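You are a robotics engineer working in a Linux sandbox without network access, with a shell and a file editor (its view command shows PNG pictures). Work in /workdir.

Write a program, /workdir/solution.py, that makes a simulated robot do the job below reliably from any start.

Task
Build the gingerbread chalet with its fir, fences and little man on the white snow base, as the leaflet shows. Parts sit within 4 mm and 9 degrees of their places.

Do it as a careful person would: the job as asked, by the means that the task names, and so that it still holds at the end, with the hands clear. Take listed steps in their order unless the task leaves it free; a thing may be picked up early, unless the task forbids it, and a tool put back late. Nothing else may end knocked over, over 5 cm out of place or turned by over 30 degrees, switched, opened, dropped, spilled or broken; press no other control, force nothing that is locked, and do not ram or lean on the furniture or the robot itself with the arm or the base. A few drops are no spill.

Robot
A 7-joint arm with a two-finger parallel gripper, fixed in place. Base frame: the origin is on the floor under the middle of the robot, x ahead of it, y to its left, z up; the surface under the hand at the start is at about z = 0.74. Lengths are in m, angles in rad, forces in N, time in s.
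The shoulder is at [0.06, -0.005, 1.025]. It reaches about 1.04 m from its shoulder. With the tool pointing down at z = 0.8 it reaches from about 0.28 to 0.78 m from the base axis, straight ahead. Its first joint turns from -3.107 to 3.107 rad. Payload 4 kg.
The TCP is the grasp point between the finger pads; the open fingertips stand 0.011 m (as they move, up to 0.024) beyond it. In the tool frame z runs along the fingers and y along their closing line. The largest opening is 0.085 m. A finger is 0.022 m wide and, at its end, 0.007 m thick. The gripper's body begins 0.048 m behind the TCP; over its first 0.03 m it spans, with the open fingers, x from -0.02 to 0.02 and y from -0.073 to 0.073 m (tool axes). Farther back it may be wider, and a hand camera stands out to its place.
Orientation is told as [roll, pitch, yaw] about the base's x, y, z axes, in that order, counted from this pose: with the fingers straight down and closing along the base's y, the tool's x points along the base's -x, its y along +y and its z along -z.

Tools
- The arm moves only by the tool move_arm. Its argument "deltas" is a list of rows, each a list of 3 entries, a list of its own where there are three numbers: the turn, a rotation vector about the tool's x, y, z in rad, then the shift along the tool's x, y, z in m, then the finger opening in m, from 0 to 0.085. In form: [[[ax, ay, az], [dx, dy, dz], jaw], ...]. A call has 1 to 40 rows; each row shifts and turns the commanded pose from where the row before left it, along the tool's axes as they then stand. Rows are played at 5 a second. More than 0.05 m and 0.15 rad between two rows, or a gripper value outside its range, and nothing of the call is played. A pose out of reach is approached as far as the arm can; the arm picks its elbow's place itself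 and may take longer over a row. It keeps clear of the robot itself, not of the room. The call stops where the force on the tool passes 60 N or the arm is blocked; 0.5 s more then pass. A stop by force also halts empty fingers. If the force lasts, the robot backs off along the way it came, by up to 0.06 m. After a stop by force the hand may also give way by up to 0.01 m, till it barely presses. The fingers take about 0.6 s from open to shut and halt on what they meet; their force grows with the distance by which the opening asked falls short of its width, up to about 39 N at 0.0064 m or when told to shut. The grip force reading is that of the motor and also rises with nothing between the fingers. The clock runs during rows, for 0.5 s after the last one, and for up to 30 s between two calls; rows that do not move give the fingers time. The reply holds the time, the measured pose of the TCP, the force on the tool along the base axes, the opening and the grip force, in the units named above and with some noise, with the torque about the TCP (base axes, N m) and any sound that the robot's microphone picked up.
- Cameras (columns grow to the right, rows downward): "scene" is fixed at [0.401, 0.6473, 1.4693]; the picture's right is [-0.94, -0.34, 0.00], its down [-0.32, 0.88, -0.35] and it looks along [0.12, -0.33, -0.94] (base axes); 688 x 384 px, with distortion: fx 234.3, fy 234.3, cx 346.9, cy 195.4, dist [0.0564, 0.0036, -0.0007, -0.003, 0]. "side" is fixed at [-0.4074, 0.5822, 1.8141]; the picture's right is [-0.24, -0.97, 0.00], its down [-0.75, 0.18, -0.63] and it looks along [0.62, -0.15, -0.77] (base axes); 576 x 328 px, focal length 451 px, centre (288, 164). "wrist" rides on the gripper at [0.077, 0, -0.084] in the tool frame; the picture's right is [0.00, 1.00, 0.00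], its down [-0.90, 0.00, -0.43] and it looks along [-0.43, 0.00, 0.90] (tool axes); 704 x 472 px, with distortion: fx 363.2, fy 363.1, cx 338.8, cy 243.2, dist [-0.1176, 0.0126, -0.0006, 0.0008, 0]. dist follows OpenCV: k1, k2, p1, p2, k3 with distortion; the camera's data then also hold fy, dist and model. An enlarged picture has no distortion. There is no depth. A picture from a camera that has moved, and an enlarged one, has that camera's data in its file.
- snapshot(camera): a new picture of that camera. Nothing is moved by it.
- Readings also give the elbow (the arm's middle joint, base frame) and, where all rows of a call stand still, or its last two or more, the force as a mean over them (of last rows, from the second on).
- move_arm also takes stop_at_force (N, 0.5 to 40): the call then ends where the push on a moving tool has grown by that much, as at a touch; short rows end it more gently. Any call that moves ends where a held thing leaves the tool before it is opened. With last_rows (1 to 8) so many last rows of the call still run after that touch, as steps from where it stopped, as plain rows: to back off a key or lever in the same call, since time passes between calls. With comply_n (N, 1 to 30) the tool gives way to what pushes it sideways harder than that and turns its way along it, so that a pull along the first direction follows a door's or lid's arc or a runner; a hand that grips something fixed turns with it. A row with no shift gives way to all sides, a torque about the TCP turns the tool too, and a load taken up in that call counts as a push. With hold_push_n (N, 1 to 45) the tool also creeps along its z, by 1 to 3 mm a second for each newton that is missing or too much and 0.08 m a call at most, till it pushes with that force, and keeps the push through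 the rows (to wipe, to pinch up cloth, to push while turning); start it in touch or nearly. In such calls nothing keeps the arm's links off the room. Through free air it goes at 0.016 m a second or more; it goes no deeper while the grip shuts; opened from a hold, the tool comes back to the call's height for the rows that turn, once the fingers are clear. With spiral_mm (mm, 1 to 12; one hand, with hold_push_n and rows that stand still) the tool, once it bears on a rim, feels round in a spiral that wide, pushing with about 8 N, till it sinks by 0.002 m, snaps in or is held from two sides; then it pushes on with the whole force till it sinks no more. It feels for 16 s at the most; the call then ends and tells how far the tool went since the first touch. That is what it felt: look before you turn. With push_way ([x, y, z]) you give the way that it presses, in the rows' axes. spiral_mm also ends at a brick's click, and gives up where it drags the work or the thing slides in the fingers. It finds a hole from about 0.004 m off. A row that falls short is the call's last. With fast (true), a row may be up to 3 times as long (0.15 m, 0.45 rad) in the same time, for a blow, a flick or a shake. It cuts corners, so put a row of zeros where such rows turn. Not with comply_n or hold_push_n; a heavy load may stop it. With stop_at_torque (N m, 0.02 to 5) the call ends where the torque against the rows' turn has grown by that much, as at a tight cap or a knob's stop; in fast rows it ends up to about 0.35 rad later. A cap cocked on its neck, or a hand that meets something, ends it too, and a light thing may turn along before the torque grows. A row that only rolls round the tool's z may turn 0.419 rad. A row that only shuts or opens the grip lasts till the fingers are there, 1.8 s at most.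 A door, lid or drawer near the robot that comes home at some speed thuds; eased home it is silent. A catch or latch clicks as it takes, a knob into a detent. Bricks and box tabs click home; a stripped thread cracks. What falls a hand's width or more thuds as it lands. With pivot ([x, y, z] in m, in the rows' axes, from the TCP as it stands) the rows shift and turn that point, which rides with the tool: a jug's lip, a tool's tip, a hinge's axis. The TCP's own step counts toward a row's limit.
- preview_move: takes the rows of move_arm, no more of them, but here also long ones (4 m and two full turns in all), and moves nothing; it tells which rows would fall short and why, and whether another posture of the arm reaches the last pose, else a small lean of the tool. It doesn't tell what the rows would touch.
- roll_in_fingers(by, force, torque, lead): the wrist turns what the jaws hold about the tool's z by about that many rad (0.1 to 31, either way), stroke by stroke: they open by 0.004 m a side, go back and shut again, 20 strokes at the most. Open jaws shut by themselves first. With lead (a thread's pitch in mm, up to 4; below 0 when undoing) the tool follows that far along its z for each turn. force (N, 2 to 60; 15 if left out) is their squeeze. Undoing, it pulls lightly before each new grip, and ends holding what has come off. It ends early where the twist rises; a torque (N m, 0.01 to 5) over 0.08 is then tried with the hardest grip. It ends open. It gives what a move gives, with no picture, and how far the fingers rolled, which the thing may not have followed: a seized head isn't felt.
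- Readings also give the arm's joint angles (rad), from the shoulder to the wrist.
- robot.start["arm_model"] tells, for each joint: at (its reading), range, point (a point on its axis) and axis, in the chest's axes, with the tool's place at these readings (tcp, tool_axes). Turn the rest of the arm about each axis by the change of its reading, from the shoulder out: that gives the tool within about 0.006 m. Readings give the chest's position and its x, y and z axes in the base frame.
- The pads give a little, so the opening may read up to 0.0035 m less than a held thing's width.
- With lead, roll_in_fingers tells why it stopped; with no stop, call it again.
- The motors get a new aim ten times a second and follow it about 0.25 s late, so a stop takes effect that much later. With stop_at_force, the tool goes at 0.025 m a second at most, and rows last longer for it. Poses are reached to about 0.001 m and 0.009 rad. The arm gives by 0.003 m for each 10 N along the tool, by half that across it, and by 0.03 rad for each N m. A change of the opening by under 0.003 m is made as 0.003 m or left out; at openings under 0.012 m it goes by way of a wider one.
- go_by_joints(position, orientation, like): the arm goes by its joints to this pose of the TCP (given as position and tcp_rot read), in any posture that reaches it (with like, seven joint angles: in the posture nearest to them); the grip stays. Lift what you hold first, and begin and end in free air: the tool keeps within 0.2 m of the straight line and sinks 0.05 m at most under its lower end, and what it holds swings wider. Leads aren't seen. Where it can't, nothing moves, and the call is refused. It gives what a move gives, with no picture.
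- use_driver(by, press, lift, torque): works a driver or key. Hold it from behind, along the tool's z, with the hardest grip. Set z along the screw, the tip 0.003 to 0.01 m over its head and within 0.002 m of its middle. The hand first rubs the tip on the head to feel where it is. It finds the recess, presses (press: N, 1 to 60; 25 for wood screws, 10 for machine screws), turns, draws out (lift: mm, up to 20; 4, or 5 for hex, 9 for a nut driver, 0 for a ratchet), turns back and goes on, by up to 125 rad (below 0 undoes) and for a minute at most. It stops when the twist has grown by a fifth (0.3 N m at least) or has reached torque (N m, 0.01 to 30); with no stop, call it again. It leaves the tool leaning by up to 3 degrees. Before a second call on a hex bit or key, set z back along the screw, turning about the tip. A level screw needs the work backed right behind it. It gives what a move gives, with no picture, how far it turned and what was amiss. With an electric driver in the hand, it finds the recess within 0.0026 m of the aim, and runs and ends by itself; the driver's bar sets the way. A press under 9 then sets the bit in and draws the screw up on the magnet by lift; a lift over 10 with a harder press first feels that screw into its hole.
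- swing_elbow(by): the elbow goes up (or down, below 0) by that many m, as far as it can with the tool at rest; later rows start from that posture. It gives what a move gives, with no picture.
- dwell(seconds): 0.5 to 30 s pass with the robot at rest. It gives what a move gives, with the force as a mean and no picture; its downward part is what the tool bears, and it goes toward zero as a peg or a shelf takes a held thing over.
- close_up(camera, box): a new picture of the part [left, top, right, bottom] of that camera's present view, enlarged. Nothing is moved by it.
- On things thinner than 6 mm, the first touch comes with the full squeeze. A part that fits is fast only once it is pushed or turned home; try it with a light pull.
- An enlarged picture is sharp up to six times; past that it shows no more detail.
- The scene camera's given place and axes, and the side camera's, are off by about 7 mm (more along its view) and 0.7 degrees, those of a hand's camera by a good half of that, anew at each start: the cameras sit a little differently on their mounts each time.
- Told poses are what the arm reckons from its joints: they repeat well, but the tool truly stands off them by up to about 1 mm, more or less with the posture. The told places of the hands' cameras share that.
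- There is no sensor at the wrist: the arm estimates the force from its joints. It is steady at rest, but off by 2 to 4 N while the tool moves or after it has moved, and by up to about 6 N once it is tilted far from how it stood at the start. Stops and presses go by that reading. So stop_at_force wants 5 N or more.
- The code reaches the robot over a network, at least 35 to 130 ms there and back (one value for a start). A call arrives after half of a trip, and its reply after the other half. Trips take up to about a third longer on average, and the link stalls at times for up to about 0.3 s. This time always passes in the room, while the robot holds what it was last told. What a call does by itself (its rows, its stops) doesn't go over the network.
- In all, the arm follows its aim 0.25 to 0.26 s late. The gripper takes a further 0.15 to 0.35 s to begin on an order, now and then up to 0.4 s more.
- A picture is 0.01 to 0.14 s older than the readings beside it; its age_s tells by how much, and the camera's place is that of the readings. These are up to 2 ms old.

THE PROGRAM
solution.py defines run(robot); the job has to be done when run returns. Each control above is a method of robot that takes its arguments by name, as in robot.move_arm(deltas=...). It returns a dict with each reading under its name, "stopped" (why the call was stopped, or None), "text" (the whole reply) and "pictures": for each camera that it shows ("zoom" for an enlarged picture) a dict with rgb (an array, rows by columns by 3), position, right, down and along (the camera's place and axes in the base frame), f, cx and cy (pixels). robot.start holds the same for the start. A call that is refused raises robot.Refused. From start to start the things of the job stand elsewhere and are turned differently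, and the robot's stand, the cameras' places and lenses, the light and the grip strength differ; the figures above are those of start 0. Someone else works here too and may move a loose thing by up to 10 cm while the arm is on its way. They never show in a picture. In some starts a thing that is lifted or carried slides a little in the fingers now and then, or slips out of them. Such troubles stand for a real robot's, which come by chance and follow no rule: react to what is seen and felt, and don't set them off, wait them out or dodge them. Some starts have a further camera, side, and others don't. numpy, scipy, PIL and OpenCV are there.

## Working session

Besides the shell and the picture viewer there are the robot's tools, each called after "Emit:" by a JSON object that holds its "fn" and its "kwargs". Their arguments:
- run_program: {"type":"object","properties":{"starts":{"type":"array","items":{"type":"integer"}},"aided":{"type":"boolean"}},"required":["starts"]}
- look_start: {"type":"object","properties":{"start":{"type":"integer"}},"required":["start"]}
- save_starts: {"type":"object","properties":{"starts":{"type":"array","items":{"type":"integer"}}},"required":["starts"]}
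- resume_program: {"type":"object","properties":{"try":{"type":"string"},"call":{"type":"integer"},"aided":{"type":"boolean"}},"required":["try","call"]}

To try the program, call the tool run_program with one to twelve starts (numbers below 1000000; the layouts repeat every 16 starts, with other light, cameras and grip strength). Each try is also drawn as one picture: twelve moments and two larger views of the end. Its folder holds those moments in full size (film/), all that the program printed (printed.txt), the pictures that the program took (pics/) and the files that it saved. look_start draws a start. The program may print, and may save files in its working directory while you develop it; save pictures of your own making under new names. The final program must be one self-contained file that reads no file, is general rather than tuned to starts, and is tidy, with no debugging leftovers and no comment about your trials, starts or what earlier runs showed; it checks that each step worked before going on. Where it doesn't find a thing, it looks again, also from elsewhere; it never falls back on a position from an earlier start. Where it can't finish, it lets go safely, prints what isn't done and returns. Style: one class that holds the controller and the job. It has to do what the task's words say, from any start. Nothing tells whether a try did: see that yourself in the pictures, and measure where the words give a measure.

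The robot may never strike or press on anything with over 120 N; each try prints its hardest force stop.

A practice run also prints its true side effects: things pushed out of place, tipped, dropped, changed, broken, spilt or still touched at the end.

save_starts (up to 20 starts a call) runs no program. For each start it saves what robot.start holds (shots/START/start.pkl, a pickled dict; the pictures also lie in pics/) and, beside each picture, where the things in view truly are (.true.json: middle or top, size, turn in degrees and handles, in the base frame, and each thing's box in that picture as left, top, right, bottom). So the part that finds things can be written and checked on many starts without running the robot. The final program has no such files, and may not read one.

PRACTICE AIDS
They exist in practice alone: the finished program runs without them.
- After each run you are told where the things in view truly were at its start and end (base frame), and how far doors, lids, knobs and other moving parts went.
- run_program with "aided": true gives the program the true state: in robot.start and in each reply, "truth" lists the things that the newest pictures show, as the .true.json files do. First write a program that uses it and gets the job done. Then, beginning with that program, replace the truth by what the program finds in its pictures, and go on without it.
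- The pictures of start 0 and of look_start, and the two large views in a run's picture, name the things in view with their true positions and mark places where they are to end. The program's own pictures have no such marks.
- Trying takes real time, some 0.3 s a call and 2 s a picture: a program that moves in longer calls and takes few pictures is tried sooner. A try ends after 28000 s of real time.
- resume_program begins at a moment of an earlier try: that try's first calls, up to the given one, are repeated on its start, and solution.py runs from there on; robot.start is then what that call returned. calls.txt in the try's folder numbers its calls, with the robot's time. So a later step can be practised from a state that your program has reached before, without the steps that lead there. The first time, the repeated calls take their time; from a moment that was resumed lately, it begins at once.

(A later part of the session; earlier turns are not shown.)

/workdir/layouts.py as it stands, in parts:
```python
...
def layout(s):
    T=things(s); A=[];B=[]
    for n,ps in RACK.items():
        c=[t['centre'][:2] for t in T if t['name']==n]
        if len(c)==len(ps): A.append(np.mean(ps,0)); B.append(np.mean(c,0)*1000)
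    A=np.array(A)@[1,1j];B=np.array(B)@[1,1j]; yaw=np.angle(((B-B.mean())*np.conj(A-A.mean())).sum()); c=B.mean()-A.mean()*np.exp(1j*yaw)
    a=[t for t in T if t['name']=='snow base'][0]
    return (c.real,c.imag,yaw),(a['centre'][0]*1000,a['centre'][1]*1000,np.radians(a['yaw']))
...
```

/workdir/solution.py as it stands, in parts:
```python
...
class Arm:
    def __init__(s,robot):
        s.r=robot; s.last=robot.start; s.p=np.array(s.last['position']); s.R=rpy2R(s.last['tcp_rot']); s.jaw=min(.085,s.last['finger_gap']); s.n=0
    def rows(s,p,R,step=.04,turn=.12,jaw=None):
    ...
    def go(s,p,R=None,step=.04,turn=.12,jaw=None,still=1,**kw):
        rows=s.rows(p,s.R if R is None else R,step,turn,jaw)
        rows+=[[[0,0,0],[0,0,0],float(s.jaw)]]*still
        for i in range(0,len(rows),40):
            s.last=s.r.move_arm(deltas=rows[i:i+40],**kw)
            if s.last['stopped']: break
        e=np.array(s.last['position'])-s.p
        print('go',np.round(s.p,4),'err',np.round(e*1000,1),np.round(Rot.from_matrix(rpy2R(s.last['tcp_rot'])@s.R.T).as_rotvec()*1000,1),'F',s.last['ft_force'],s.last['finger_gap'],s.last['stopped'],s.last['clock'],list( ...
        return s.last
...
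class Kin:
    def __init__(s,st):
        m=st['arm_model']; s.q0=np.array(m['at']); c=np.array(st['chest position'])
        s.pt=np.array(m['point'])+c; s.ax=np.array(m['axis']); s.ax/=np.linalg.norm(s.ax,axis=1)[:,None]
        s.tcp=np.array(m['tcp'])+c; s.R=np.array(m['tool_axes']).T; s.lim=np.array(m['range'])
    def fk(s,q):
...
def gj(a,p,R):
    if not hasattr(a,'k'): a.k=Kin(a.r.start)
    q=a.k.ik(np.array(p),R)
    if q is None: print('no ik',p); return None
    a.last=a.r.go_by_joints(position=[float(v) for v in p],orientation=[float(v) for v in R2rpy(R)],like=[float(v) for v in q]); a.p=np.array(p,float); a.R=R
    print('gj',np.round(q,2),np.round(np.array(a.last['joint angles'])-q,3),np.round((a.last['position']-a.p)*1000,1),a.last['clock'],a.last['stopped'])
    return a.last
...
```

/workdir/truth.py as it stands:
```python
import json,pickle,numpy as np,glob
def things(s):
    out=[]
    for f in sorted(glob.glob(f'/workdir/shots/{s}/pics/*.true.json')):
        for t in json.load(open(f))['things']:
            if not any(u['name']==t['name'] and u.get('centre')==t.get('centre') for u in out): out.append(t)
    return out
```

```bash
mkdir -p /workdir/src; cd /workdir/src; cat > a_geo.py <<'E'
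"""Builds the gingerbread chalet on the snow base.

Every thing is modelled as a prism. The prisms' outlines are fitted to the edges in the wrist
camera's pictures, and the same prisms keep the hand clear of what stands around.
Lengths are in mm, angles in rad, and poses are 4 x 4 matrices.
"""
from functools import lru_cache
from itertools import product
from types import SimpleNamespace as Record

import cv2
import numpy as np
from scipy.ndimage import gaussian_filter1d
from scipy.optimize import least_squares
from scipy.spatial.transform import Rotation


# ---------------------------------------------------------------------------------- geometry

def pose(at=(0, 0, 0), turn=(0, 0, 0)):
    """The pose with this origin and this rotation vector."""
    result = np.eye(4)
    result[:3, :3] = cv2.Rodrigues(np.array(turn, float))[0]
    result[:3, 3] = at
    return result


def frame(x, y, z, at=(0, 0, 0)):
    """The pose with these axes and this origin."""
    result = np.eye(4)
    result[:3] = np.column_stack([x, y, z, at])
    return result


def inverse(a):
    return frame(*a[:3, :3], at=-a[:3, 3] @ a[:3, :3])


def carry(a, points):
    return np.asarray(points) @ a[:3, :3].T + a[:3, 3]


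def shifted(a, by):
    return pose(by) @ a


def difference(a, b):
    """The shift and the turn that lead from pose a to pose b, in a's axes."""
    step = inverse(a) @ b
    return np.r_[step[:3, 3], Rotation.from_matrix(step[:3, :3]).as_rotvec()]


def between(a, b, share):
    step = difference(a, b) * share
    return a @ pose(step[:3], step[3:])


def unit(v):
    return v / (np.linalg.norm(v, axis=-1, keepdims=True) + 1e-12)


def dot(a, b):
    return (a * b).sum(-1)


def rectangle(width, height, x=0.0, y=0.0):
    return [(x + i * width / 2, y + j * height / 2) for i, j in ((-1, -1), (1, -1), (1, 1), (-1, 1))]


def arc(x, y, radius, first, last, count):
    angles = np.radians(np.linspace(first, last, count))
    return [(x + radius * np.cos(a), y + radius * np.sin(a)) for a in angles]


def mirrored(half):
    """A whole outline from its right half."""
    return list(half) + [(-x, y) for x, y in half[::-1] if x > 1e-6]


def prism(loops, low, high, bevel=0.0, spacing=2.0):
    """An outline in x and y (the first loop, less the others), drawn out along z.

    It holds samples of its edges, each with its direction and the normals of its two faces.
    """
    loops = [np.array(loop, float) for loop in loops]
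    starts, ends, samples = [], [], []
    for k, loop in enumerate(loops):
        depth = sum(cv2.pointPolygonTest(np.float32(other), tuple(loop[0]), False) > 0
                    for j, other in enumerate(loops) if j != k)
        if (cv2.contourArea(np.float32(loop), True) > 0) == bool(depth % 2):
            loop = loop[::-1]
        starts.append(loop)
        ends.append(np.roll(loop, -1, 0))
        sides = np.c_[ends[-1] - loop, np.zeros(len(loop))]
        normals = unit(np.cross(sides, (0, 0, 1)))
        for corner, side, normal, before in zip(loop, sides, normals, np.roll(normals, 1, 0)):
            edges = [((*corner, z), side, (0, 0, cap)) for z, cap in ((low, -1), (high, 1))]
            if np.cross(before, normal)[2] > 0:
                edges.append(((*corner, low), np.array([0, 0, high - low]), before))
            for start, along, other in edges:
                count = max(1, round(np.linalg.norm(along) / spacing))
                share = (np.arange(count)[:, None] + 0.5) / count
                facts = np.r_[unit(along), normal, other, k > 0 and other[2] == 1]
                samples.append(np.c_[start + share * along, np.tile(facts, (count, 1))])
    starts, samples = np.vstack(starts), np.vstack(samples)
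    corners = np.vstack([np.c_[starts, np.full(len(starts), z)] for z in (low, high)])
    return Record(loops=loops, starts=starts, sides=np.vstack(ends) - starts, bevel=bevel,
                  low=corners.min(0), high=corners.max(0), corners=corners,
                  points=samples[:, :3], along=samples[:, 3:6], faces=(samples[:, 6:9], samples[:, 9:12]),
                  hole_rim=samples[:, 12] > 0, cloud=np.vstack([samples[:, :3], corners]))


def covers(shape, points):
    """Which of the points lie within the prism's outline."""
    offset = points[:, None, :2] - shape.starts
    crossing = (offset[..., 1] < 0) != (offset[..., 1] < shape.sides[:, 1])
    left = offset[..., 0] * shape.sides[:, 1] < offset[..., 1] * shape.sides[:, 0]
    return (crossing & (left == (shape.sides[:, 1] > 0))).sum(1) % 2 == 1


def nearest(shape, points, limit):
    """The least distance of the points from the prism (below 0 inside), up to the limit."""
    points = points[((points > shape.low - limit) & (points < shape.high + limit)).all(1)]
    if not len(points):
        return limit
    offset = points[:, None, :2] - shape.starts
    share = np.clip(dot(offset, shape.sides) / dot(shape.sides, shape.sides), 0, 1)
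    across = np.linalg.norm(offset - share[..., None] * shape.sides, axis=2).min(1)
    across[covers(shape, points)] *= -1
    along = np.maximum(shape.low[2] - points[:, 2], points[:, 2] - shape.high[2])
    outside = np.hypot(np.maximum(across, 0), np.maximum(along, 0))
    return min(limit, (outside + np.minimum(np.maximum(across, along), 0)).min())


def clearance(movers, others, limit=12.0):
    """The least distance between two groups of bodies, up to the limit."""
    for bodies, targets in ((movers, others), (others, movers)):
        cloud = np.vstack([carry(body.pose, body.shape.cloud) for body in bodies])
        corners = np.vstack([carry(body.pose, body.shape.corners) for body in targets])
        cloud = cloud[((cloud > corners.min(0) - limit) & (cloud < corners.max(0) + limit)).all(1)]
        for body in targets:
            limit = nearest(body.shape, carry(inverse(body.pose), cloud), limit)
            if limit <= 0:
                return limit
    return limit


def first_hits(bodies, eye, rays):
    """For each ray from the eye, the number of the first body that it meets (or -1), and how far off."""
    which, distance = np.full(len(rays), -1), np.full(len(rays), np.inf)
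    for k, body in enumerate(bodies):
        shape, origin = body.shape, carry(inverse(body.pose), eye)
        local = rays @ body.pose[:3, :3] + 1e-9
        bounds = np.stack([(shape.low - origin) / local, (shape.high - origin) / local])
        enter, leave = bounds.min(0), bounds.max(0)
        near = np.flatnonzero((enter.max(1) < leave.min(1)) & (leave.min(1) > 0))
        if not len(near):
            continue
        way, enter, leave = local[near], enter[near, 2], leave[near, 2]
        offset = shape.starts - origin[:2]
        slant = way[:, :1] * shape.sides[:, 1] - way[:, 1:2] * shape.sides[:, 0] + 1e-12
        far = (offset[:, 0] * shape.sides[:, 1] - offset[:, 1] * shape.sides[:, 0]) / slant
        share = (offset[:, 0] * way[:, 1:2] - offset[:, 1] * way[:, :1]) / slant
        met = (share >= 0) & (share <= 1) & (far > np.maximum(enter, 0)[:, None]) & (far < leave[:, None])
        far = np.where(met, far, np.inf).min(1)
        far = np.where((enter > 0) & covers(shape, origin + enter[:, None] * way), enter, far)
        nearer = far < distance[near]
        which[near[nearer]], distance[near[nearer]] = k, far[nearer]
    return which, distance


def project(view, points):
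    """Pixel coordinates of points in a camera's view."""
    local = carry(inverse(view.pose), points)
    flat = local[..., :2] / np.maximum(local[..., 2:], 1.0)
    radius = np.minimum(dot(flat, flat), 4.0)[..., None]
    return view.centre + view.focal * flat * (1 + view.bend[0] * radius + view.bend[1] * radius ** 2)


def in_picture(view, pixels, margin=1):
    return ((pixels >= margin) & (pixels <= view.size - 1 - margin)).all(-1)


def sample(image, pixels):
    return cv2.remap(image, pixels.astype(np.float32), None, cv2.INTER_LINEAR, borderMode=cv2.BORDER_REPLICATE)


# ----------------------------------------------------------------------------------- the kit
# A flat part's own axes: x across it, y up from the middle of its foot, z out of its front.
# The base's and the board's axes: z up from the middle of the top, the front towards -y.

UP = np.array([0.0, 0.0, 1.0])
UPRIGHT = pose(turn=(np.pi / 2, 0, 0))
ABOUT_FACE = pose(turn=(0, np.pi, 0))
TABLE_HEIGHT, BOARD_THICKNESS, BASE_THICKNESS, SLOT_DEPTH, RAIL_HEIGHT = 740.0, 12.0, 26.0, 15.0, 8.0
GABLE_HEIGHT, ROOF_WIDTH, CANDY_RADIUS = 107.0, 78.0, 6.5

COLOURS = dict(ginger=(175, 90, 40), man=(190, 110, 40), board=(205, 150, 92), rail=(190, 135, 85),
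               cream=(215, 190, 140), green=(70, 125, 45), chocolate=(65, 32, 18), candy=(215, 130, 115),
               snow=(225, 205, 190), slot=(35, 50, 70), marble=(215, 195, 175))

FIR_SIDE = [(15, 0), (15, 16.3), (30.5, 16.3), (18.5, 37.3), (25, 37.3), (13, 58), (19, 58)]
PICKETS = [corner for x in (21, 7) for corner in
           ((x + 5.3, 30.5), (x + 5.3, 36), (x, 41), (x - 5.3, 36), (x - 5.3, 30.5))]
OUTLINES = dict(
    gable=[mirrored([(45, 0), (45, 62), (30, 77), (35.2, 82.2), (36.3, 87), (29.2, 93.7), (24.5, 92.7),
                     (19.4, 87.6), (0, GABLE_HEIGHT)])],
    wall=[rectangle(68, 58, y=29)],
    door=[mirrored([(14, 0)] + arc(0, 40, 14, 0, 90, 7))],
    roof=[rectangle(116, ROOF_WIDTH, y=39), rectangle(13, 19, -40, 43), rectangle(13, 19, 40, 43)],
    lower_fir=[mirrored(FIR_SIDE + [(9.5, 76), (4.4, 76), (4.4, 43)])],
    upper_fir=[mirrored([(4.4, 44), (4.4, 0)] + FIR_SIDE + [(0, 94)])],
    fence=[mirrored([(28, 0), (28, 30.5)] + PICKETS)],
    man=[mirrored([(15, 0), (15, 16), (17, 19), (10, 38), (10, 42.5), (21, 39.5), (24, 43), (22, 47)]
                  + arc(0, 60, 10.2, -55, 90, 7))],
)
SHAPES = {kind: prism(loops, -half, half, bevel=0.6) for kind, loops in OUTLINES.items()
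          for half in [5 if kind in ("gable", "wall") else 4]}
SHAPES["candy"] = prism([arc(0, 0, CANDY_RADIUS, 0, 337.5, 16)], -55, 55, spacing=4)

CROSS = [(78 + x, 35 + y) for x, y in mirrored([(4.4, -15.4), (4.4, -4.4), (15.4, -4.4), (15.4, 4.4),
                                                (4.4, 4.4), (4.4, 15.4)])]
BASE_RIM = [corner for k, (x, y) in enumerate(((1, 1), (-1, 1), (-1, -1), (1, -1)))
            for corner in arc(100 * x, 70 * y, 20, 90 * k, 90 * k + 90, 5)]
BASE = prism([BASE_RIM, rectangle(90.8, 90.8, -30, 30), rectangle(69.2, 69.2, -30, 30), CROSS,
              rectangle(28.8, 8.8, -30, -23.5), rectangle(56.8, 8.8, -78, -70), rectangle(56.8, 8.8, 18, -70),
              rectangle(30.8, 8.8, 78, -50)], -BASE_THICKNESS, 0, bevel=1.0)
SLOT_FLOOR = prism([rectangle(220, 156)], -SLOT_DEPTH, -0.3, spacing=30)
BOARD = prism([rectangle(780, 300)], -BOARD_THICKNESS, 0, bevel=1.0, spacing=8)
TABLE = prism([rectangle(3000, 3000)], TABLE_HEIGHT - 50, TABLE_HEIGHT, spacing=3000)
LEAFLET_ROOM = prism([[(152, -12), (700, -12), (700, 268), (264, 268)]], -400, 330, spacing=10)
SIDEWAYS = frame((0, 1, 0), (0, 0, 1), (1, 0, 0))


def in_slot(x, y, heading=0.0):
    return pose((x, y, -SLOT_DEPTH), (0, 0, heading)) @ UPRIGHT


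def on_slope(heading):
    ridge = pose((-30, 30, GABLE_HEIGHT - SLOT_DEPTH), (0, 0, heading))
    return ridge @ pose(turn=(np.pi / 4, 0, 0)) @ pose((0, -ROOF_WIDTH - 1, 4))


ON_RIDGE = pose((-30, 30, GABLE_HEIGHT - SLOT_DEPTH + 8)) @ UPRIGHT

# The leaflet's steps: the kind of part, its colour, its stands on the board, its places on the base.
STEPS = (
    ("gable", "ginger", ((-200, 40), (-200, 95)), (in_slot(-30, 70), in_slot(-30, -10))),
    ("wall", "ginger", ((-200, -15), (-200, -70)), (in_slot(-70, 30, -np.pi / 2), in_slot(10, 30, np.pi / 2))),
    ("door", "chocolate", ((300, 70),), (in_slot(-30, -23.5),)),
    ("roof", "ginger", ((-320, 20), (-320, 80)), (on_slope(-np.pi / 2), on_slope(np.pi / 2))),
    ("candy", "candy", ((-320, -50),), (ON_RIDGE,)),
    ("lower_fir", "green", ((185, 40),), (in_slot(78, 35),)),
    ("upper_fir", "green", ((185, 95),), (in_slot(78, 35, np.pi / 2),)),
    ("fence", "cream", ((300, -40), (300, 15)), (in_slot(-78, -70), in_slot(18, -70))),
    ("man", "man", ((185, -45),), (in_slot(78, -50),)),
)
TWO_FACED = ("gable", "wall", "candy", "lower_fir", "upper_fir")


# ---------------------------------------------------------------------------------- the hand

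TOOL_DOWN = np.diag([-1.0, 1.0, -1.0])
WIDEST, PAD_LENGTH, PAD_WIDTH = 85.0, 37.5, 22.0
LENGTHWISE = frame((1, 0, 0), (0, 0, 1), (0, -1, 0))
HAND_BODY = (
    (prism([mirrored([(20, -48), (40, -80), (40, -93)])], -20, 20, spacing=4), SIDEWAYS),
    (prism([arc(0, 0, 40, 0, 330, 12)], -250, -92, spacing=8), np.eye(4)),
    (prism([arc(0, 0, 52, 0, 315, 8)], -360, -250, spacing=12), np.eye(4)),
    (prism([[(35, -128), (35, -115), (62, -100), (58, -90), (88, -76), (100, -104)]], -15, 15, spacing=4),
     LENGTHWISE),
    (prism([rectangle(47, 100, x=58.5)], -172, -132, spacing=6), np.eye(4)),
    (prism([rectangle(23, 32, x=-43.5)], -126, -80, spacing=4), np.eye(4)),
)


def fingertip(gap):
    """How far the fingertips stand beyond the TCP at this opening."""
    return np.sqrt(57.1 ** 2 - (gap / 2 - 4.9) ** 2) - 32


@lru_cache(maxsize=None)
def finger_shapes(gap):
    """The pads, the fingers' backs and their linkages at this opening, with their poses in the tool's axes."""
    half, tip, shut = gap / 2, fingertip(gap), 1 - gap / WIDEST
    out, back = 62 - 7 * shut, -88 + 26 * shut
    pad = prism([mirrored([(7.5, tip), (11, tip - 3.5), (11, tip - PAD_LENGTH)])], half, half + 7)
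    finger = prism([[(half + 7, tip - 6), (half + 13, tip - 10), (half + 14, tip - 38), (half + 7, tip - 38)]], -8, 8)
    linkage = prism([[(half + 1.5, tip - 39), (half + 14, tip - 37), (half + 30, tip - 43), (half + 34, tip - 52),
                      (out + 8, back), (out, back - 9), (8, -90), (8, -72)]], -20, 20, spacing=3)
    return [(shape, pose(turn=(0, 0, turn)) @ axes) for turn in (0, np.pi)
            for shape, axes in ((pad, LENGTHWISE), (finger, SIDEWAYS), (linkage, SIDEWAYS))]


def solid(shape, where, colour=None):
    return Record(shape=shape, pose=where, colour=colour)


def hand(tool, gap, whole=True):
    """The hand's bodies at this pose and opening; only the fingers and the palm unless whole."""
    shapes = finger_shapes(int(round(gap))) + list(HAND_BODY if whole else HAND_BODY[:1])
    return [solid(shape, tool @ where) for shape, where in shapes]


E
cd /workdir; python3 - <<'E'
import time; t=time.time()
exec(open('src/a_geo.py').read())
print(time.time()-t, fingertip(85), fingertip(0), fingertip(10))
for k,s in SHAPES.items(): print(k,len(s.points),s.low,s.high)
print(len(BASE.points),BASE.hole_rim.sum(), covers(BASE,np.array([[0,0,0],[-30,30,0],[-30,70,0],[78,35,0],[130,0,0],[60,0,0.]])))
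t=time.time(); h=hand(pose((0,0,60))@frame(*TOOL_DOWN),10); print(time.time()-t)
t=time.time(); print(clearance(h,[solid(BASE,np.eye(4)),solid(SHAPES['gable'],in_slot(-30,70)),solid(SHAPES['gable'],in_slot(-30,-50)),solid(TABLE,pose((0,0,-800)))],50),time.time()-t)
print(first_hits([solid(BASE,np.eye(4)),solid(SLOT_FLOOR,np.eye(4))],np.array([0,0,100.]),unit(np.array([[60,0,-100],[-30,70,-100],[300,0,-100.]]))))
E
```

```text
0.4597766399383545 10.972665730671167 24.88936631744108 25.0999124342586
gable 447 [-45.   0.  -5.] [ 45. 107.   5.]
wall 272 [-34.   0.  -5.] [34. 58.  5.]
door 216 [-14.   0.  -4.] [14. 54.  4.]
roof 532 [-58.   0.  -4.] [58. 78.  4.]
lower_fir 386 [-30.5   0.   -4. ] [30.5 76.   4. ]
upper_fir 424 [-30.5   0.   -4. ] [30.5 94.   4. ]
fence 308 [-28.   0.  -4.] [28. 41.  4.]
man 322 [-24.   0.  -4.] [24.  70.2  4. ]
candy 480 [ -6.5  -6.5 -55. ] [ 6.5  6.5 55. ]
2340 584 [ True  True False False False  True]
0.002386331558227539
6.767742294342064 0.00308990478515625
(array([ 0,  1, -1]), array([116.61903803, 126.07514521,          inf]))
```

```bash
cd /workdir/src; cat > b_cls.py <<'E'
# ----------------------------------------------------------------------------------- the job

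class ChaletBuilder:
    """Looks, plans and moves: takes the parts from their stands and builds the chalet."""

    def __init__(self, robot):
        self.robot = robot
        self.read(robot.start)
        self.aim, self.jaw = self.tool, min(self.gap, WIDEST)
        self.wrist = self.view_of(robot.start["pictures"]["wrist"])
        self.mount = inverse(self.tool) @ self.wrist.pose
        model, chest = robot.start["arm_model"], 1000 * np.array(robot.start["chest position"])
        self.arm = Record(rest=np.array(model["at"]), limits=np.array(model["range"]),
                          points=1000 * np.array(model["point"]) + chest, axes=unit(np.array(model["axis"])),
                          tool=frame(*model["tool_axes"], at=1000 * np.array(model["tcp"]) + chest))
        self.table = solid(TABLE, np.eye(4), "marble")
        self.board = self.base = self.held = None
        self.rails, self.parts = [], []
        self.random = np.random.default_rng(0)

    # ------------------------------------------------------------------------------ the arm

    def read(self, reply):
        turn = Rotation.from_euler("xyz", reply["tcp_rot"]).as_matrix() @ TOOL_DOWN
        self.tool = frame(*turn.T, at=1000 * np.array(reply["position"]))
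        self.gap = 1000 * reply["finger_gap"]
        self.joints = np.array(reply["joint angles"])
        self.force = np.array(reply["ft_force"])
        self.stopped = reply.get("stopped")

    def chain(self, joints):
        """The tool's pose and each joint's point and axis at these joint angles."""
        arm, total, points, axes = self.arm, np.eye(4), [], []
        for point, axis, angle in zip(arm.points, arm.axes, joints - arm.rest):
            points.append(carry(total, point))
            axes.append(total[:3, :3] @ axis)
            step = pose(turn=axis * angle)
            step[:3, 3] = point - step[:3, :3] @ point
            total = total @ step
        return total @ arm.tool, np.array(points), np.array(axes)

    def posture(self, tool):
        """Joint angles, elbow up, that reach this pose with some room to spare, or None."""
        wrist = tool[:3, 3] - 310 * tool[:3, 2] - self.arm.points[1]
        if np.linalg.norm(wrist) > 733:
            return None
        bearing, heading = np.arctan2(wrist[1], wrist[0]), np.arctan2(-tool[0, 1], tool[1, 1])
        joints = np.array([bearing, 0.6, 0, 1.3, 0, 1.2, (heading - bearing) % (2 * np.pi) - np.pi])
        free = [0, 1, 3, 4, 5, 6]
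        for _ in range(30):
            now, points, axes = self.chain(joints)
            error = np.r_[tool[:3, 3] - now[:3, 3], 300 * now[:3, :3] @ difference(now, tool)[3:]]
            if np.linalg.norm(error) < 0.3:
                joints[6] = (joints[6] + np.pi) % (2 * np.pi) - np.pi
                room = np.minimum(joints - self.arm.limits[:, 0], self.arm.limits[:, 1] - joints)
                return joints if room.min() > 0.08 and joints[5] > 0.15 else None
            slope = np.r_[np.cross(axes, now[:3, 3] - points).T, 300 * axes.T][:, free]
            step = slope.T @ np.linalg.solve(slope @ slope.T + 10 * np.eye(6), error)
            joints[free] += step * min(1, 0.5 / abs(step).max())
        return None

    def follow(self, path, jaw=None, step=35.0, rest=0, **options):
        """Moves through the poses in straight lines. Tells whether it got to the end without a stop."""
        self.jaw = self.jaw if jaw is None else min(jaw, WIDEST)
        rows = []
        for target in path:
            start, whole = self.aim, difference(self.aim, target)
            count = int(max(np.linalg.norm(whole[:3]) / step, np.linalg.norm(whole[3:]) / 0.13)) + 1
            for k in range(count):
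                ahead = between(start, target, (k + 1) / count)
                change, self.aim = difference(self.aim, ahead), ahead
                rows.append([change[3:].tolist(), (change[:3] / 1000).tolist(), self.jaw / 1000])
        rows += [[[0, 0, 0], [0, 0, 0], self.jaw / 1000]] * rest
        for first in range(0, len(rows), 40):
            self.read(self.robot.move_arm(deltas=rows[first:first + 40], **options))
            if self.stopped:
                break
        miss = difference(self.aim, self.tool)
        arrived = not self.stopped and np.linalg.norm(miss[:3]) < 4 and np.linalg.norm(miss[3:]) < 0.03
        if not arrived:
            self.aim = self.tool
        return arrived

    def set_jaw(self, jaw):
        self.follow([], jaw, rest=1)

    def settle(self, target, within=0.2, tries=5):
        """Goes to a pose, and corrects the aim till the tool reads level with it sideways."""
        self.follow([target], step=10)
        for _ in range(tries):
            miss = target[:3, 3] - self.tool[:3, 3]
            if self.stopped or np.abs(miss[:2]).max() < within:
                break
            self.follow([shifted(self.aim, (0.7 * miss[0], 0.7 * miss[1], 0))])

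    def load(self, tool, gap=None):
        """The bodies that move with the tool at this pose."""
        bodies = hand(tool, self.gap if gap is None else gap)
        if self.held:
            bodies.append(solid(self.held.shape, tool @ inverse(self.held.grip)))
        return bodies

    def aloft(self, tool, height):
        """The pose over this one at which all of the load is above the height, drawn in till it is in reach."""
        lowest = min(carry(body.pose, body.shape.corners)[:, 2].min() for body in self.load(tool, 0))
        tool = shifted(tool, UP * max(0.0, height - lowest))
        inward = unit((self.arm.points[1] - tool[:3, 3]) * (1, 1, 0))
        for pull in range(0, 120, 10):
            joints = self.posture(shifted(tool, inward * pull))
            if joints is not None:
                return shifted(tool, inward * pull), joints
        return tool, None

    def travel(self, target, jaw=None):
        """Goes to a pose over the top of all things. Tells whether it got there."""
        things = self.obstacles()
        near = difference(self.aim, target)
        if np.linalg.norm(near[:3]) < 150 and np.linalg.norm(near[3:]) < 0.4:
            gaps = (self.gap, self.gap if jaw is None else jaw)
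            if all(clearance(self.load(between(self.aim, target, share), gap), things) > 8
                   for share in np.linspace(0.1, 1, 7) for gap in gaps):
                return self.follow([target], jaw)
        top = max([TABLE_HEIGHT + 120] + [carry(part.pose, part.shape.corners)[:, 2].max()
                                           for part in self.parts if part is not self.held])
        for extra in (25, 50, 80, 120, 170):
            (start, first), (end, last) = self.aloft(self.aim, top + extra), self.aloft(target, top + extra)
            if last is None:
                return False
            first = self.joints if first is None else first
            count = int(np.abs(last - first).max() / 0.12) + 2
            arch = [self.chain(first + (last - first) * k / count)[0] for k in range(1, count)]
            if all(clearance(self.load(tool), things, 20) >= 15 for tool in arch[::2]):
                break
        if not self.follow([start], step=25) or not self.follow(arch + [end], jaw):
            return False
        return self.follow([target], step=25, stop_at_force=25)

    def straighten(self):
        """Brings the arm into the posture that the plans count on."""
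        tool, joints = self.aloft(self.tool, TABLE_HEIGHT + 280)
        self.follow([tool], WIDEST)
        if joints is not None:
            angles = Rotation.from_matrix(tool[:3, :3] @ TOOL_DOWN).as_euler("xyz")
            self.read(self.robot.go_by_joints(position=(tool[:3, 3] / 1000).tolist(),
                                              orientation=angles.tolist(), like=joints.tolist()))
            self.aim = tool

    # ---------------------------------------------------------------------------- the scene

    def scene(self):
        """All bodies that a camera may see, as far as they are known."""
        bodies = [self.table] + [body for body in (self.board, self.base) if body] + self.rails
        if self.base:
            bodies.append(solid(SLOT_FLOOR, self.base.pose, "slot"))
        return bodies + [part for part in self.parts if not part.lost]

    def obstacles(self, without=None):
        bodies = [body for body in self.scene() if body is not without and body is not self.held]
        return bodies + ([solid(LEAFLET_ROOM, self.board.pose @ SIDEWAYS)] if self.board else [])

    def relocate(self, body, where):
        """Gives a body a new pose; the parts built on the base go with it."""
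        if body is self.base:
            motion = where @ inverse(body.pose)
            for part in self.parts:
                if part.place is not None:
                    part.pose = motion @ part.pose
        body.pose = where

    def lay_out(self):
        """Expects each part in its stand on the board."""
        self.rails, self.parts = [], []
        for kind, colour, stands, _ in STEPS:
            shape = SHAPES[kind]
            for x, y in stands:
                stand = self.board.pose @ pose((x, y, 0))
                if kind == "candy":
                    cradle = prism([rectangle(10, 24)], 0, 12, spacing=5)
                    self.rails += [solid(cradle, stand @ pose((side, 0, 0)), "rail") for side in (-35, 35)]
                    stand = stand @ pose((0, 0, 14.5), (0, 0, np.pi / 2))
                else:
                    foot = 2 * shape.corners[shape.corners[:, 1] < 1, 0].max()
                    rail = prism([rectangle(min(foot, 104), 8)], 0, RAIL_HEIGHT, spacing=5)
                    self.rails += [solid(rail, stand @ pose((0, side * (shape.high[2] + 4.5), 0)), "rail")
                                   for side in (-1, 1)]
                self.parts.append(Record(kind=kind, shape=shape, colour=colour, stand=stand @ UPRIGHT,
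                                         pose=stand @ UPRIGHT, grip=None, place=None, lost=False))

    # -------------------------------------------------------------------------------- seeing

    @staticmethod
    def view_of(picture, where=None):
        if where is None:
            where = frame(picture["right"], picture["down"], picture["along"], 1000 * np.array(picture["position"]))
            where[:3, :3] = Rotation.from_matrix(where[:3, :3]).as_matrix()
        rgb = np.asarray(picture["rgb"], np.float32)
        return Record(pose=where, focal=picture["f"], centre=np.array([picture["cx"], picture["cy"]]) - 0.5,
                      bend=picture.get("dist", (0, 0)), size=np.array(rgb.shape[1::-1]), hand=[],
                      tone=np.log(cv2.GaussianBlur(rgb, (0, 0), 0.7) + 12))

    def look(self, points=None):
        """A picture from the wrist camera, enlarged to these points."""
        self.wrist.pose = self.tool @ self.mount
        low, high = np.zeros(2), self.wrist.size - 1.0
        if points is not None:
            pixels = project(self.wrist, points)
            half = np.maximum(np.ptp(np.clip(pixels, low, high), axis=0) / 2 + 10, high / 10)
            middle = (np.clip(pixels, low, high).min(0) + np.clip(pixels, low, high).max(0)) / 2
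            low, high = np.maximum(middle - half, low), np.minimum(middle + half, high)
        reply = self.robot.close_up(camera="wrist", box=[int(v) for v in (*low, *high)])
        view = self.view_of(reply["pictures"]["zoom"], self.wrist.pose)
        view.tool, view.hand = self.tool, hand(self.tool, self.gap, whole=False)
        return view

    def edges(self, body, view, reach):
        """The points of a body's outline that a view shows, and how well the picture's edges beside each suit it."""
        shape, turn, eye = body.shape, body.pose[:3, :3], view.pose[:3, 3]
        points = carry(body.pose, shape.points)
        rays = unit(points - eye)
        side, cap = (normals @ turn.T for normals in shape.faces)
        outline = np.where(shape.hole_rim, dot(cap, rays) < 0, dot(side, rays) * dot(cap, rays) < 0)
        along = shape.along @ turn.T
        outward = np.cross(along, rays)
        keep = outline & in_picture(view, project(view, points), 6) & (np.linalg.norm(outward, axis=1) > 0.2)
        points, along, outward, side, cap = points[keep], along[keep], unit(outward[keep]), side[keep], cap[keep]
        rim = shape.hole_rim[keep]
        outward *= np.sign(dot(outward, side + cap * ~rim[:, None]))[:, None]
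        depth = np.linalg.norm(points - eye, axis=1)

        bodies = [body] + [other for other in self.scene() if other is not body] + view.hand
        probes = np.vstack([points + outward * by for by in (-0.8, 0.05, 1.0)])
        which, far = (found.reshape(3, -1) for found in first_hits(bodies, eye, unit(probes - eye)))
        tones = np.log(np.array([COLOURS[other.colour or body.colour] for other in bodies], float) + 12)
        contrast = tones[0] - tones[which[2]]
        weights = contrast - 0.93 * contrast.mean(1, keepdims=True)
        keep = (which[0] == 0) & (which[2] > 0) & (far[1:] > depth - 1).all(0) & (dot(weights, contrast) > 0.02)
        if not keep.any():
            return None
        weights = weights[keep] / dot(weights, contrast)[keep, None]
        inset = shape.bevel * ~rim * np.minimum(abs(dot(outward, side)), abs(dot(outward, cap)))
        points, along, outward = (points - outward * inset[:, None])[keep], along[keep], outward[keep]

        pixel = np.median(depth[keep]) / view.focal
        blur = max(1.2 * pixel, reach / 14, 0.12)
        offsets = np.linspace(-reach - 3 * blur, reach + 3 * blur, 121)
        line = points[:, None] + offsets[:, None] * outward[:, None]
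        tone = sum(sample(view.tone, project(view, line + by * along[:, None])) for by in (-0.6, 0, 0.6)) / 3
        width = blur / (offsets[1] - offsets[0])
        strength = -2.9 * width * gaussian_filter1d(dot(tone, weights[:, None]), width, axis=1, order=1)
        return Record(points=points, outward=outward, strength=strength, span=np.full(len(points), offsets[-1]),
                      blur=np.full(len(points), blur))

    def fit(self, body, views, spread, reach, pivot=(0, 0, 0)):
        """Moves a body till its outline lies on the views' edges; gives the share of the outline that does.

        The spread tells how far off it may be along and about its own axes, the reach how far its edges may be.
        """
        spread, expected, support = np.maximum(spread, 1e-5), body.pose @ pose(pivot), 0.0
        for stage, span in enumerate([reach] + [span for span in (4.0, 2.0, 1.2) if span < reach]):
            found = [edges for edges in (self.edges(body, view, span) for view in views) if edges]
            if sum(len(edges.points) for edges in found) < 8:
                return 0.0
            edges = Record(**{name: np.concatenate([vars(e)[name] for e in found]) for name in vars(found[0])})
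            axes, rows = body.pose @ pose(pivot), np.arange(len(edges.points))
            outward = edges.outward @ axes[:3, :3]
            slope = np.c_[outward, np.cross(carry(inverse(axes), edges.points), outward)]
            offsets = np.linspace(-1, 1, 121) * edges.span[:, None]
            strength, drift, step = edges.strength, difference(expected, axes), np.zeros(6)
            if stage == 0:
                guesses = self.random.normal(size=(4000, 6)) * self.random.uniform(0.2, 1.3, (4000, 1))
                columns = np.rint(60 + 60 * (guesses * spread) @ slope.T / edges.span).astype(int)
                merit = gaussian_filter1d(np.clip(strength, 0, 0.8), 2.0, axis=1)[rows, np.clip(columns, 0, 120)]
                step = spread * guesses[np.argmax(merit.mean(1) - 0.002 * dot(guesses, guesses))]
            before, after = np.roll(strength, 1, 1), np.roll(strength, -1, 1)
            peaks = (strength > 0.25) & (strength >= before) & (strength > after)
            bend = np.where(peaks, 2 * strength - before - after, 1.0)
            offsets = offsets + peaks * (after - before) / (2 * bend) * edges.span[:, None] / 60
            for slack in np.geomspace(span / 4, max(span / 10, 0.15), 6):
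                slack = np.maximum(slack, 0.7 * edges.blur)[:, None]
                miss = offsets - (slope @ step)[:, None]
                merit = peaks * np.minimum(strength / 0.6, 1) * np.exp(-0.5 * (miss / slack) ** 2)
                best = merit.argmax(1)
                weighted = slope.T * merit[rows, best] / (2 * slack[:, 0]) ** 2
                step = np.linalg.solve(weighted @ slope + np.diag(spread ** -2.0),
                                       weighted @ offsets[rows, best] - drift / spread ** 2)
            self.relocate(body, axes @ pose(step[:3], step[3:]) @ inverse(pose(pivot)))
            miss = abs(offsets - (slope @ step)[:, None])
            support = (peaks & (miss < np.maximum(0.45, 1.2 * edges.blur)[:, None])).any(1).mean()
        return support

    @staticmethod
    def from_above(view, image, height, corner, size, cell):
        """An image of a view as a map of the level plane at this height, and where the map is in the view."""
        x, y = np.meshgrid(corner[0] + cell * np.arange(size[0]), corner[1] + cell * np.arange(size[1]))
        points = np.dstack([x, y, np.full(x.shape, height)])
        pixels = project(view, points)
        return sample(image, pixels), in_picture(view, pixels) & (carry(inverse(view.pose), points)[..., 2] > 50)

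    @staticmethod
    def match(chart, corner, cell, layers, headings):
        """The best place and heading on a map for a pattern of weighted outlines: (merit, x, y, heading)."""
        radius = int(max(np.hypot(*np.vstack(loops).T).max() for loops, _ in layers) / cell) + 2
        best = (-np.inf,)
        for heading in headings:
            pattern = np.zeros((2 * radius + 1,) * 2, np.float32)
            for loops, weight in layers:
                mask = np.zeros(pattern.shape, np.uint8)
                turned = [np.array(loop) @ pose(turn=(0, 0, heading))[:2, :2].T for loop in loops]
                cv2.fillPoly(mask, [np.int32(16 * (loop / cell + radius)) for loop in turned], 255, cv2.LINE_AA, 4)
                pattern += weight * mask / mask.sum(dtype=np.float32)
            merit = cv2.filter2D(np.float32(chart), -1, pattern, borderType=cv2.BORDER_CONSTANT)
            _, top, _, (column, row) = cv2.minMaxLoc(merit)
            best = max(best, (top, corner[0] + cell * column, corner[1] + cell * row, heading))
        return best

    def spot_base(self, view):
        """Where a view shows the base's pattern of dark slots in white: (merit, pose)."""
        corner, cell, height = (100, -700), 4.0, TABLE_HEIGHT + BOARD_THICKNESS + BASE_THICKNESS
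        tone, seen = self.from_above(view, view.tone, height, corner, (225, 375), cell)
        red = tone[..., 0]
        around = cv2.morphologyEx(red, cv2.MORPH_CLOSE, np.ones((7, 7), np.uint8))
        chart = np.clip(around - red, 0, 1) * seen
        merit, x, y, heading = self.match(chart, corner, cell, ((BASE.loops[1:], 1), (BASE.loops, -2)),
                                          np.radians(np.arange(0, 360, 4)))
        return merit, pose((x, y, height), (0, 0, heading))

    def spot_board(self, views):
        """Where the views show the tan board round the base, its back away from the robot."""
        corner, cell, total, count = self.base.pose[:2, 3] - 600, 4.0, 0, 1e-6
        height = self.base.pose[2, 3] - BASE_THICKNESS
        for view in views:
            tan = view.tone[..., 0] - view.tone[..., 2]
            white = np.median(sample(tan, project(view, carry(self.base.pose, SLOT_FLOOR.points))[None]))
            chart, seen = self.from_above(view, np.clip((tan - white) / 0.15 - 1.5, -1, 1), height,
                                          corner, (300, 300), cell)
            total, count = total + chart * seen, count + seen
        rims = [rectangle(780 + grow, 300 + grow) for grow in (-60, 0, 50)]
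        _, x, y, heading = self.match(total / count, corner, cell, ((rims[:2], 1), (rims[1:], -1)),
                                      np.radians(np.arange(0, 180, 1.0)))
        if np.dot((x, y), (-np.sin(heading), np.cos(heading))) < 0:
            heading += np.pi
        return pose((x, y, height), (0, 0, heading))

    def vantage(self, point, distance, heading=0.0, lean=0.0):
        """A free tool pose from which the camera looks at a point, or None.

        The heading counts from the camera's being on the hand's far side, the lean from looking straight down.
        """
        bearing = np.arctan2(point[1], point[0])
        for turn, further in product((0, 0.4, -0.4, 0.8, -0.8, 1.3, -1.3), (0, 50)):
            camera = pose(point, (0, 0, bearing + heading + turn + np.pi / 2)) @ pose(turn=(np.pi + lean, 0, 0))
            tool = camera @ pose((0, 0, -distance - further), (0, 0, np.pi)) @ inverse(self.mount)
            if self.posture(tool) is not None and clearance(self.load(tool, WIDEST), self.obstacles(), 20) >= 20:
                return tool
        return None

    def look_at(self, point, distance, heading=0.0, lean=0.0, points=None):
        """Goes to where the camera sees a point and takes a picture; None where it can't get there."""
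        tool = self.vantage(point, distance, heading, lean)
        if tool is None or not self.travel(tool, None if self.held else WIDEST):
            return None
        return self.look(points)

    def survey(self):
        """Finds the base and the board, and how the wrist camera sits on its mount."""
        views = [self.view_of(picture) for picture in self.robot.start["pictures"].values()]
        self.straighten()
        for _, where in sorted((self.spot_base(view) for view in views), key=lambda found: -found[0]):
            self.base = solid(BASE, where, "snow")
            view = self.look_at(where[:3, 3], 420)
            if view:
                merit, self.base.pose = self.spot_base(view)
                if self.fit(self.base, [view], (5, 5, 4, 0.004, 0.004, 0.04), 14) > 0.5:
                    break
        else:
            return False
        self.board = solid(BOARD, self.spot_board([view] + views[:1]), "board")
        self.lay_out()
        self.calibrate()
        self.board.pose[2, 3] = self.base.pose[2, 3] - BASE_THICKNESS
        views = [self.look_at(carry(self.board.pose, (x, -10, 0)), 340) for x in (250, -250)]
        if self.fit(self.board, [view for view in views if view], (8, 8, 0.3, 0, 0, 0.02), 25) < 0.4:
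            return False
        self.lay_out()
        return True

    def calibrate(self):
        """Sees the base from several sides and finds the camera's mount that makes the views agree."""
        sights = []
        for heading, lean in ((-1.5, -0.1), (-1.5, 0.55), (0, 0.55), (0, -0.1), (1.5, -0.1), (1.5, 0.55)):
            view = self.look_at(self.base.pose[:3, 3], 235, heading, lean, carry(self.base.pose, BASE.corners))
            if view and self.fit(self.base, [view], (5, 5, 4, 0.01, 0.01, 0.015), 16) > 0.5:
                sights.append((view.tool, inverse(view.pose) @ self.base.pose))
        mount, base = self.mount, self.base.pose
        heading = np.arctan2(base[1, 0], base[0, 0])

        def poses(x):
            return mount @ pose(x[:3], x[3:6] / 200), pose(base[:3, 3] + x[6:9], (0, 0, heading + x[9] / 200))

        def misses(x):
            trial, where = poses(x)
            return np.concatenate([difference(where, tool @ trial @ seen) * (1, 1, 1, 150, 150, 150)
                                   for tool, seen in sights] + [x[:3] / 12, x[3:6] / 5, x[6:] / 100])

        self.mount, self.base.pose = poses(least_squares(misses, np.zeros(10), loss="soft_l1", f_scale=0.6).x)

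E
cat > c_job.py <<'E'
    # ------------------------------------------------------------------------------ planning

    @staticmethod
    def grips(kind):
        """The ways to hold a part, as (cost, tool pose in the part's axes, width held)."""
        thickness = 2 * SHAPES[kind].high[2]
        tilts = np.radians(np.arange(-50, 51, 10))
        x_axis, y_axis, z_axis = np.eye(3)
        holds = []
        if kind == "candy":
            holds = [(0, x_axis, (0, 0, 0), tilt, 3.5 - 7.5 * abs(np.sin(tilt)), 2 * CANDY_RADIUS) for tilt in tilts]
        for cost, spot, depths in FACE_GRIPS.get(kind, ()):
            holds += [(cost + 0.1 * k, z_axis, (*spot, 0), tilt, depth, thickness)
                      for tilt in tilts for k, depth in enumerate(depths)]
        for cost, spot, width, depths in EDGE_GRIPS.get(kind, ()):
            holds += [(cost + 0.1 * k, x_axis, (0, *spot), tilt, depth, width)
                      for tilt in tilts for k, depth in enumerate(depths)]
        if kind == "roof":
            for end, height, tilt in product((-1, 1), (25, 35, 48), np.radians((25, 35, 45, 55, 65, 75))):
                corner = max(7.5 * np.cos(tilt), 11 * np.cos(tilt) - 3.5 * np.sin(tilt))
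                holds.append((0.6 + height / 200, z_axis, (end * (47.8 + corner), height, 0), -end * tilt, 0, thickness))
        for (cost, closing, spot, tilt, depth, width), side in product(holds, (-1, 1)):
            way = pose(turn=closing * tilt)[:3, :3] @ -y_axis
            tool = frame(np.cross(side * closing, way), side * closing, way, spot + (depth - fingertip(width)) * way)
            yield cost + abs(tilt) + 1.5 * max(0.0, tool[1, 0]), tool, width

    def room(self, poses, gap, things):
        """The least clearance of the hand at these poses."""
        least = 8.0
        for tool in poses:
            least = clearance(hand(tool, gap), things, least)
            if least < 1:
                break
        return least

    @staticmethod
    def way_in(part, goal):
        """The direction from which a part comes to its goal, and the distance from which it must keep to it."""
        way = goal[:3, 2] if part.kind == "roof" and abs(goal[2, 2]) > 0.5 else UP
        return way, dict(wall=76.0, upper_fir=76.0, roof=12.0, candy=6.0).get(part.kind, SLOT_DEPTH)

    def plan(self, part, places):
        """The best grip that takes a part from where it is to one of the places on the base, or None."""
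        others = self.obstacles(part)
        if part.kind in TWO_FACED:
            places = list(places) + [place @ ABOUT_FACE for place in places]
        best = None
        for cost, grip, width in sorted(self.grips(part.kind), key=lambda hold: hold[0]):
            if best and cost >= best.cost:
                break
            take = part.pose @ grip
            backed = [take @ pose((0, 0, -by)) for by in (0, 20, 45, BACK_OFF)]
            joints = [self.posture(tool) for tool in (take, shifted(take, 25 * UP), backed[-1])]
            if any(found is None for found in joints):
                continue
            taking = self.room(backed, width + TAKING_ROOM, others + [part])
            if taking < 2:
                continue
            for place in places:
                goal = self.base.pose @ place
                put, (way, entry) = goal @ grip, self.way_in(part, goal)
                coming = [shifted(put, way * by) for by in (0, entry / 2, entry + HOVER)]
                leaving = [put @ pose((0, 0, -by)) for by in (0, 20, 45, BACK_OFF)]
                ends = [self.posture(tool) for tool in (put, coming[-1], leaving[-1])]
                if any(found is None for found in ends):
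                    continue
                putting = min(self.room(leaving, width + LEAVING_ROOM, others + [solid(part.shape, goal)]),
                              self.room(coming, width, others))
                strain = sum(max(0.0, 0.5 - found[3]) + max(0.0, abs(found[6]) - 2.6) for found in joints + ends)
                total = cost + 0.1 * (max(0.0, 4.5 - taking) + max(0.0, 4.5 - putting)) + 0.1 * strain
                total += 0.01 * abs(ends[0][6] - joints[0][6])
                if putting >= 1.5 and (best is None or total < best.cost):
                    best = Record(cost=total, grip=grip, width=width, place=place, room=(taking, putting))
        return best

    # ------------------------------------------------------------------------------ handling

    def outline_of(self, body, grow=8.0):
        """Points that frame a body in a picture."""
        corners = carry(body.pose, body.shape.corners)
        return np.vstack([corners + grow * np.array(way) for way in product((-1, 1), repeat=3)])

    def pick(self, part, plan):
        if not self.travel(part.pose @ plan.grip @ pose((0, 0, -BACK_OFF)), plan.width + 40):
            return False
        view = self.look(self.outline_of(part))
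        spread = (2, 0.3, 2, 0.02, 0.02, 0) if part.kind != "candy" else (2, 0.5, 2, 0, 0.02, 0)
        support = self.fit(part, [view], spread, 7)
        take = part.pose @ plan.grip
        self.follow([take @ pose((0, 0, -BACK_OFF))], plan.width + TAKING_ROOM, rest=2)
        if not self.follow([take], step=10, stop_at_force=12):
            return False
        self.set_jaw(0)
        self.held, part.grip = part, inverse(part.pose) @ self.tool
        self.follow([shifted(self.aim, 25 * UP)], step=6)
        return True

    def study(self, part, plan, reach):
        """Looks at the held part and the base, and gives the tool's pose that has the part in its place."""
        part.pose = self.tool @ inverse(part.grip)
        goal = solid(part.shape, self.base.pose @ plan.place)
        view = self.look(np.vstack([self.outline_of(part, 4), self.outline_of(goal, 25)]))
        self.fit(self.base, [view], (1.5, 1.5, 0.3, 0.001, 0.001, 0.01), reach)
        by_faces = abs(part.grip[2, 1]) > 0.7
        spread = (1, 1, 0.5, 0.006, 0.006, 0.015) if by_faces else (0.5, 1, 1, 0.015, 0.01, 0.006)
        self.fit(part, [view], spread, 4, pivot=part.grip[:3, 3])
        part.grip = inverse(part.pose) @ self.tool
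        return self.base.pose @ plan.place @ part.grip

    def put(self, part, plan):
        goal = self.base.pose @ plan.place
        way, entry = self.way_in(part, goal)
        if not self.travel(shifted(goal @ part.grip, way * (entry + HOVER))):
            return False
        target = self.study(part, plan, 6)
        self.follow([shifted(target, way * (entry + 4))], step=8)
        target = self.study(part, plan, 2)
        height = entry + 2
        for attempt in range(12):
            aside = np.r_[self.random.normal(size=2) * min(0.12 * attempt, 0.6), 0]
            self.settle(shifted(target, way * height + aside))
            self.follow([shifted(self.aim, -way * (height + 1.5))], step=1.2, stop_at_force=7)
            left = (self.tool[:3, 3] - target[:3, 3]) @ way
            if left < 2.5:
                break
            height = left + 2.5
        self.set_jaw(plan.width + LEAVING_ROOM)
        part.pose, part.place, self.held = self.base.pose @ plan.place, plan.place, None
        self.follow([self.aim @ pose((0, 0, -BACK_OFF))], step=12)
        view = self.look(self.outline_of(part))
        self.fit(part, [view], (1, 2, 1, 0.02, 0.01, 0.02), 6)
        return True

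    def build(self):
        if not self.survey():
            print("Not done: the snow base and its board were not found.")
            return
        for kind, _, _, places in STEPS:
            for part, place in zip([part for part in self.parts if part.kind == kind], places):
                plan = self.plan(part, [place])
                if plan and self.pick(part, plan):
                    self.put(part, plan)
        self.straighten()


def run(robot):
    ChaletBuilder(robot).build()
E
python3 - <<'E'
s=open('a_geo.py').read()
s=s.replace('''TWO_FACED = ("gable", "wall", "candy", "lower_fir", "upper_fir")
''','''TWO_FACED = ("gable", "wall", "candy", "lower_fir", "upper_fir")

# Grips by the faces: a cost, the spot (x, y) between the pads, how far past it the fingertips may reach.
FACE_GRIPS = dict(
    gable=((0, (0, 80), (18, 12)),),
    wall=((0, (0, 44), (16, 10)),),
    roof=((0, (0, 66), (12,)),),
    lower_fir=((0, (0, 54), (16, 10, 4)),),
    upper_fir=((0, (0, 84), (5, 3)), (0.3, (-18, 50), (12, 4)), (0.3, (18, 50), (12, 4))),
    fence=((0, (0, 30), (10, 7, 4)),),
    man=((0, (0, 48), (14, 8)),),
)
# Grips by the side edges: a cost, the spot (y, z), the width there, how far past it the fingertips may reach.
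EDGE_GRIPS = dict(
    door=((0, (34, 4), 28, (10, 6, 3)), (0.2, (34, 7), 28, (10, 6, 3))),
    fence=((0.3, (29, 0), 56, (9, 6, 3)),),
)
BACK_OFF, HOVER, TAKING_ROOM, LEAVING_ROOM = 70.0, 20.0, 14.0, 9.0
''').replace("SLOT_DEPTH + 8))","SLOT_DEPTH + 7))")
open('a_geo.py','w').write(s)
E
cd /workdir; cat > mk.py <<'E'
import sys
main=''.join(open('src/'+f).read() for f in ('a_geo.py','b_cls.py','c_job.py'))
open('main.py','w').write(main)
extra=''.join(open('src/'+f+'.py').read() for f in sys.argv[1:])
open('solution.py','w').write(main+extra)
E
python3 mk.py; cat > tplan.py <<'E'
from main import *
import pickle,sys,time
from layouts import layout
def setup(s):
    st=pickle.load(open(f'shots/{s}/start.pkl','rb')); c=ChaletBuilder(Record(start=st)); b,a=layout(s)
    c.board=solid(BOARD,pose((b[0],b[1],752),(0,0,b[2])),'board'); c.base=solid(BASE,pose((a[0],a[1],778),(0,0,a[2])),'snow'); c.lay_out(); return c
if __name__=='__main__':
  for s in map(int,sys.argv[1:]):
    c=setup(s); out=[]; t=time.time()
    for kind,_,_,places in STEPS:
        for part,place in zip([p for p in c.parts if p.kind==kind],places):
            p=c.plan(part,[place])
            if p:
                g=p.grip; out.append(f"{kind[:3]}{'E' if abs(g[0,1])>.7 else ''}{np.degrees(np.arccos(-g[1,2]))*(1 if g[1,0]<=1e-6 else -1):.0f}/{min(p.room):.0f}")
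            else: out.append(kind.upper()+'!!')
            part.pose=c.base.pose@place; part.place=place
    print(s,' '.join(out),round(time.time()-t))
E
python3 tplan.py 0 1 2 3 4 5 6 7 & python3 tplan.py 9 10 11 12 13 14 15; wait
```

```text
9 gab10/4 gab0/4 wal0/4 wal0/4 dooE20/4 roo10/4 ROOF!! CANDY!! low0/4 upp30/2 fenE0/4 fenE10/4 man0/4 4
10 gab0/4 gab0/4 wal0/4 wal0/4 dooE20/4 ROOF!! roo35/3 CANDY!! low0/4 upp0/4 fenE0/4 fenE0/4 man0/4 5
11 gab0/4 gab0/4 wal0/4 wal0/4 dooE20/4 roo0/4 ROOF!! CANDY!! low0/4 upp0/4 fenE0/4 fenE0/4 man0/4 4
12 gab0/4 gab0/4 wal0/4 wal0/4 dooE20/4 ROOF!! roo35/3 CANDY!! low0/4 upp0/4 fenE0/4 fenE0/4 man0/4 5
13 gab0/4 gab0/4 wal0/4 wal0/4 dooE20/4 roo10/4 ROOF!! CANDY!! low0/4 upp0/4 fenE0/4 fenE0/4 man0/4 4
14 gab0/4 gab0/4 wal0/4 wal0/4 dooE10/2 roo0/4 ROOF!! CANDY!! low0/4 upp0/4 fenE0/4 fenE0/4 man0/4 6
15 gab0/4 gab20/4 wal0/4 wal0/4 dooE20/4 roo10/4 ROOF!! CANDY!! low0/4 upp0/3 fenE0/4 fenE0/4 man0/4 5
0 gab0/4 gab0/4 wal0/4 wal0/4 dooE-10/2 roo0/4 ROOF!! CANDY!! low0/4 upp0/4 fenE0/4 fenE0/4 man0/4 4
1 gab0/4 gab0/4 wal0/4 wal0/4 dooE20/4 roo10/4 ROOF!! CANDY!! low10/4 upp30/2 fenE0/4 fenE10/4 man0/4 4
2 gab0/4 gab0/4 wal0/4 wal0/4 dooE20/4 roo20/4 ROOF!! CANDY!! low0/4 upp0/4 fenE0/4 fenE0/4 man0/4 5
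3 gab0/4 gab10/4 wal0/4 wal0/4 dooE20/4 roo0/4 ROOF!! CANDY!! low0/4 upp20/3 fenE0/4 fenE0/4 man0/4 4
4 gab0/4 gab0/4 wal0/4 wal0/4 dooE20/4 ROOF!! roo35/3 CANDY!! low0/4 upp0/4 fenE0/4 fenE0/4 man0/4 6
5 gab0/4 gab0/4 wal0/4 wal0/4 dooE20/4 roo20/4 roo35/3 CANDY!! low0/4 upp0/4 fenE0/4 fenE0/4 man0/4 5
6 gab0/4 gab0/4 wal0/4 wal0/4 dooE20/4 roo0/4 ROOF!! CANDY!! low0/4 upp0/4 fenE0/4 fenE0/4 man0/4 4
7 gab0/4 gab0/4 wal0/4 wal0/4 dooE20/4 roo0/4 ROOF!! CANDY!! low0/4 upp0/4 fenE0/4 fenE0/4 man0/4 6
```

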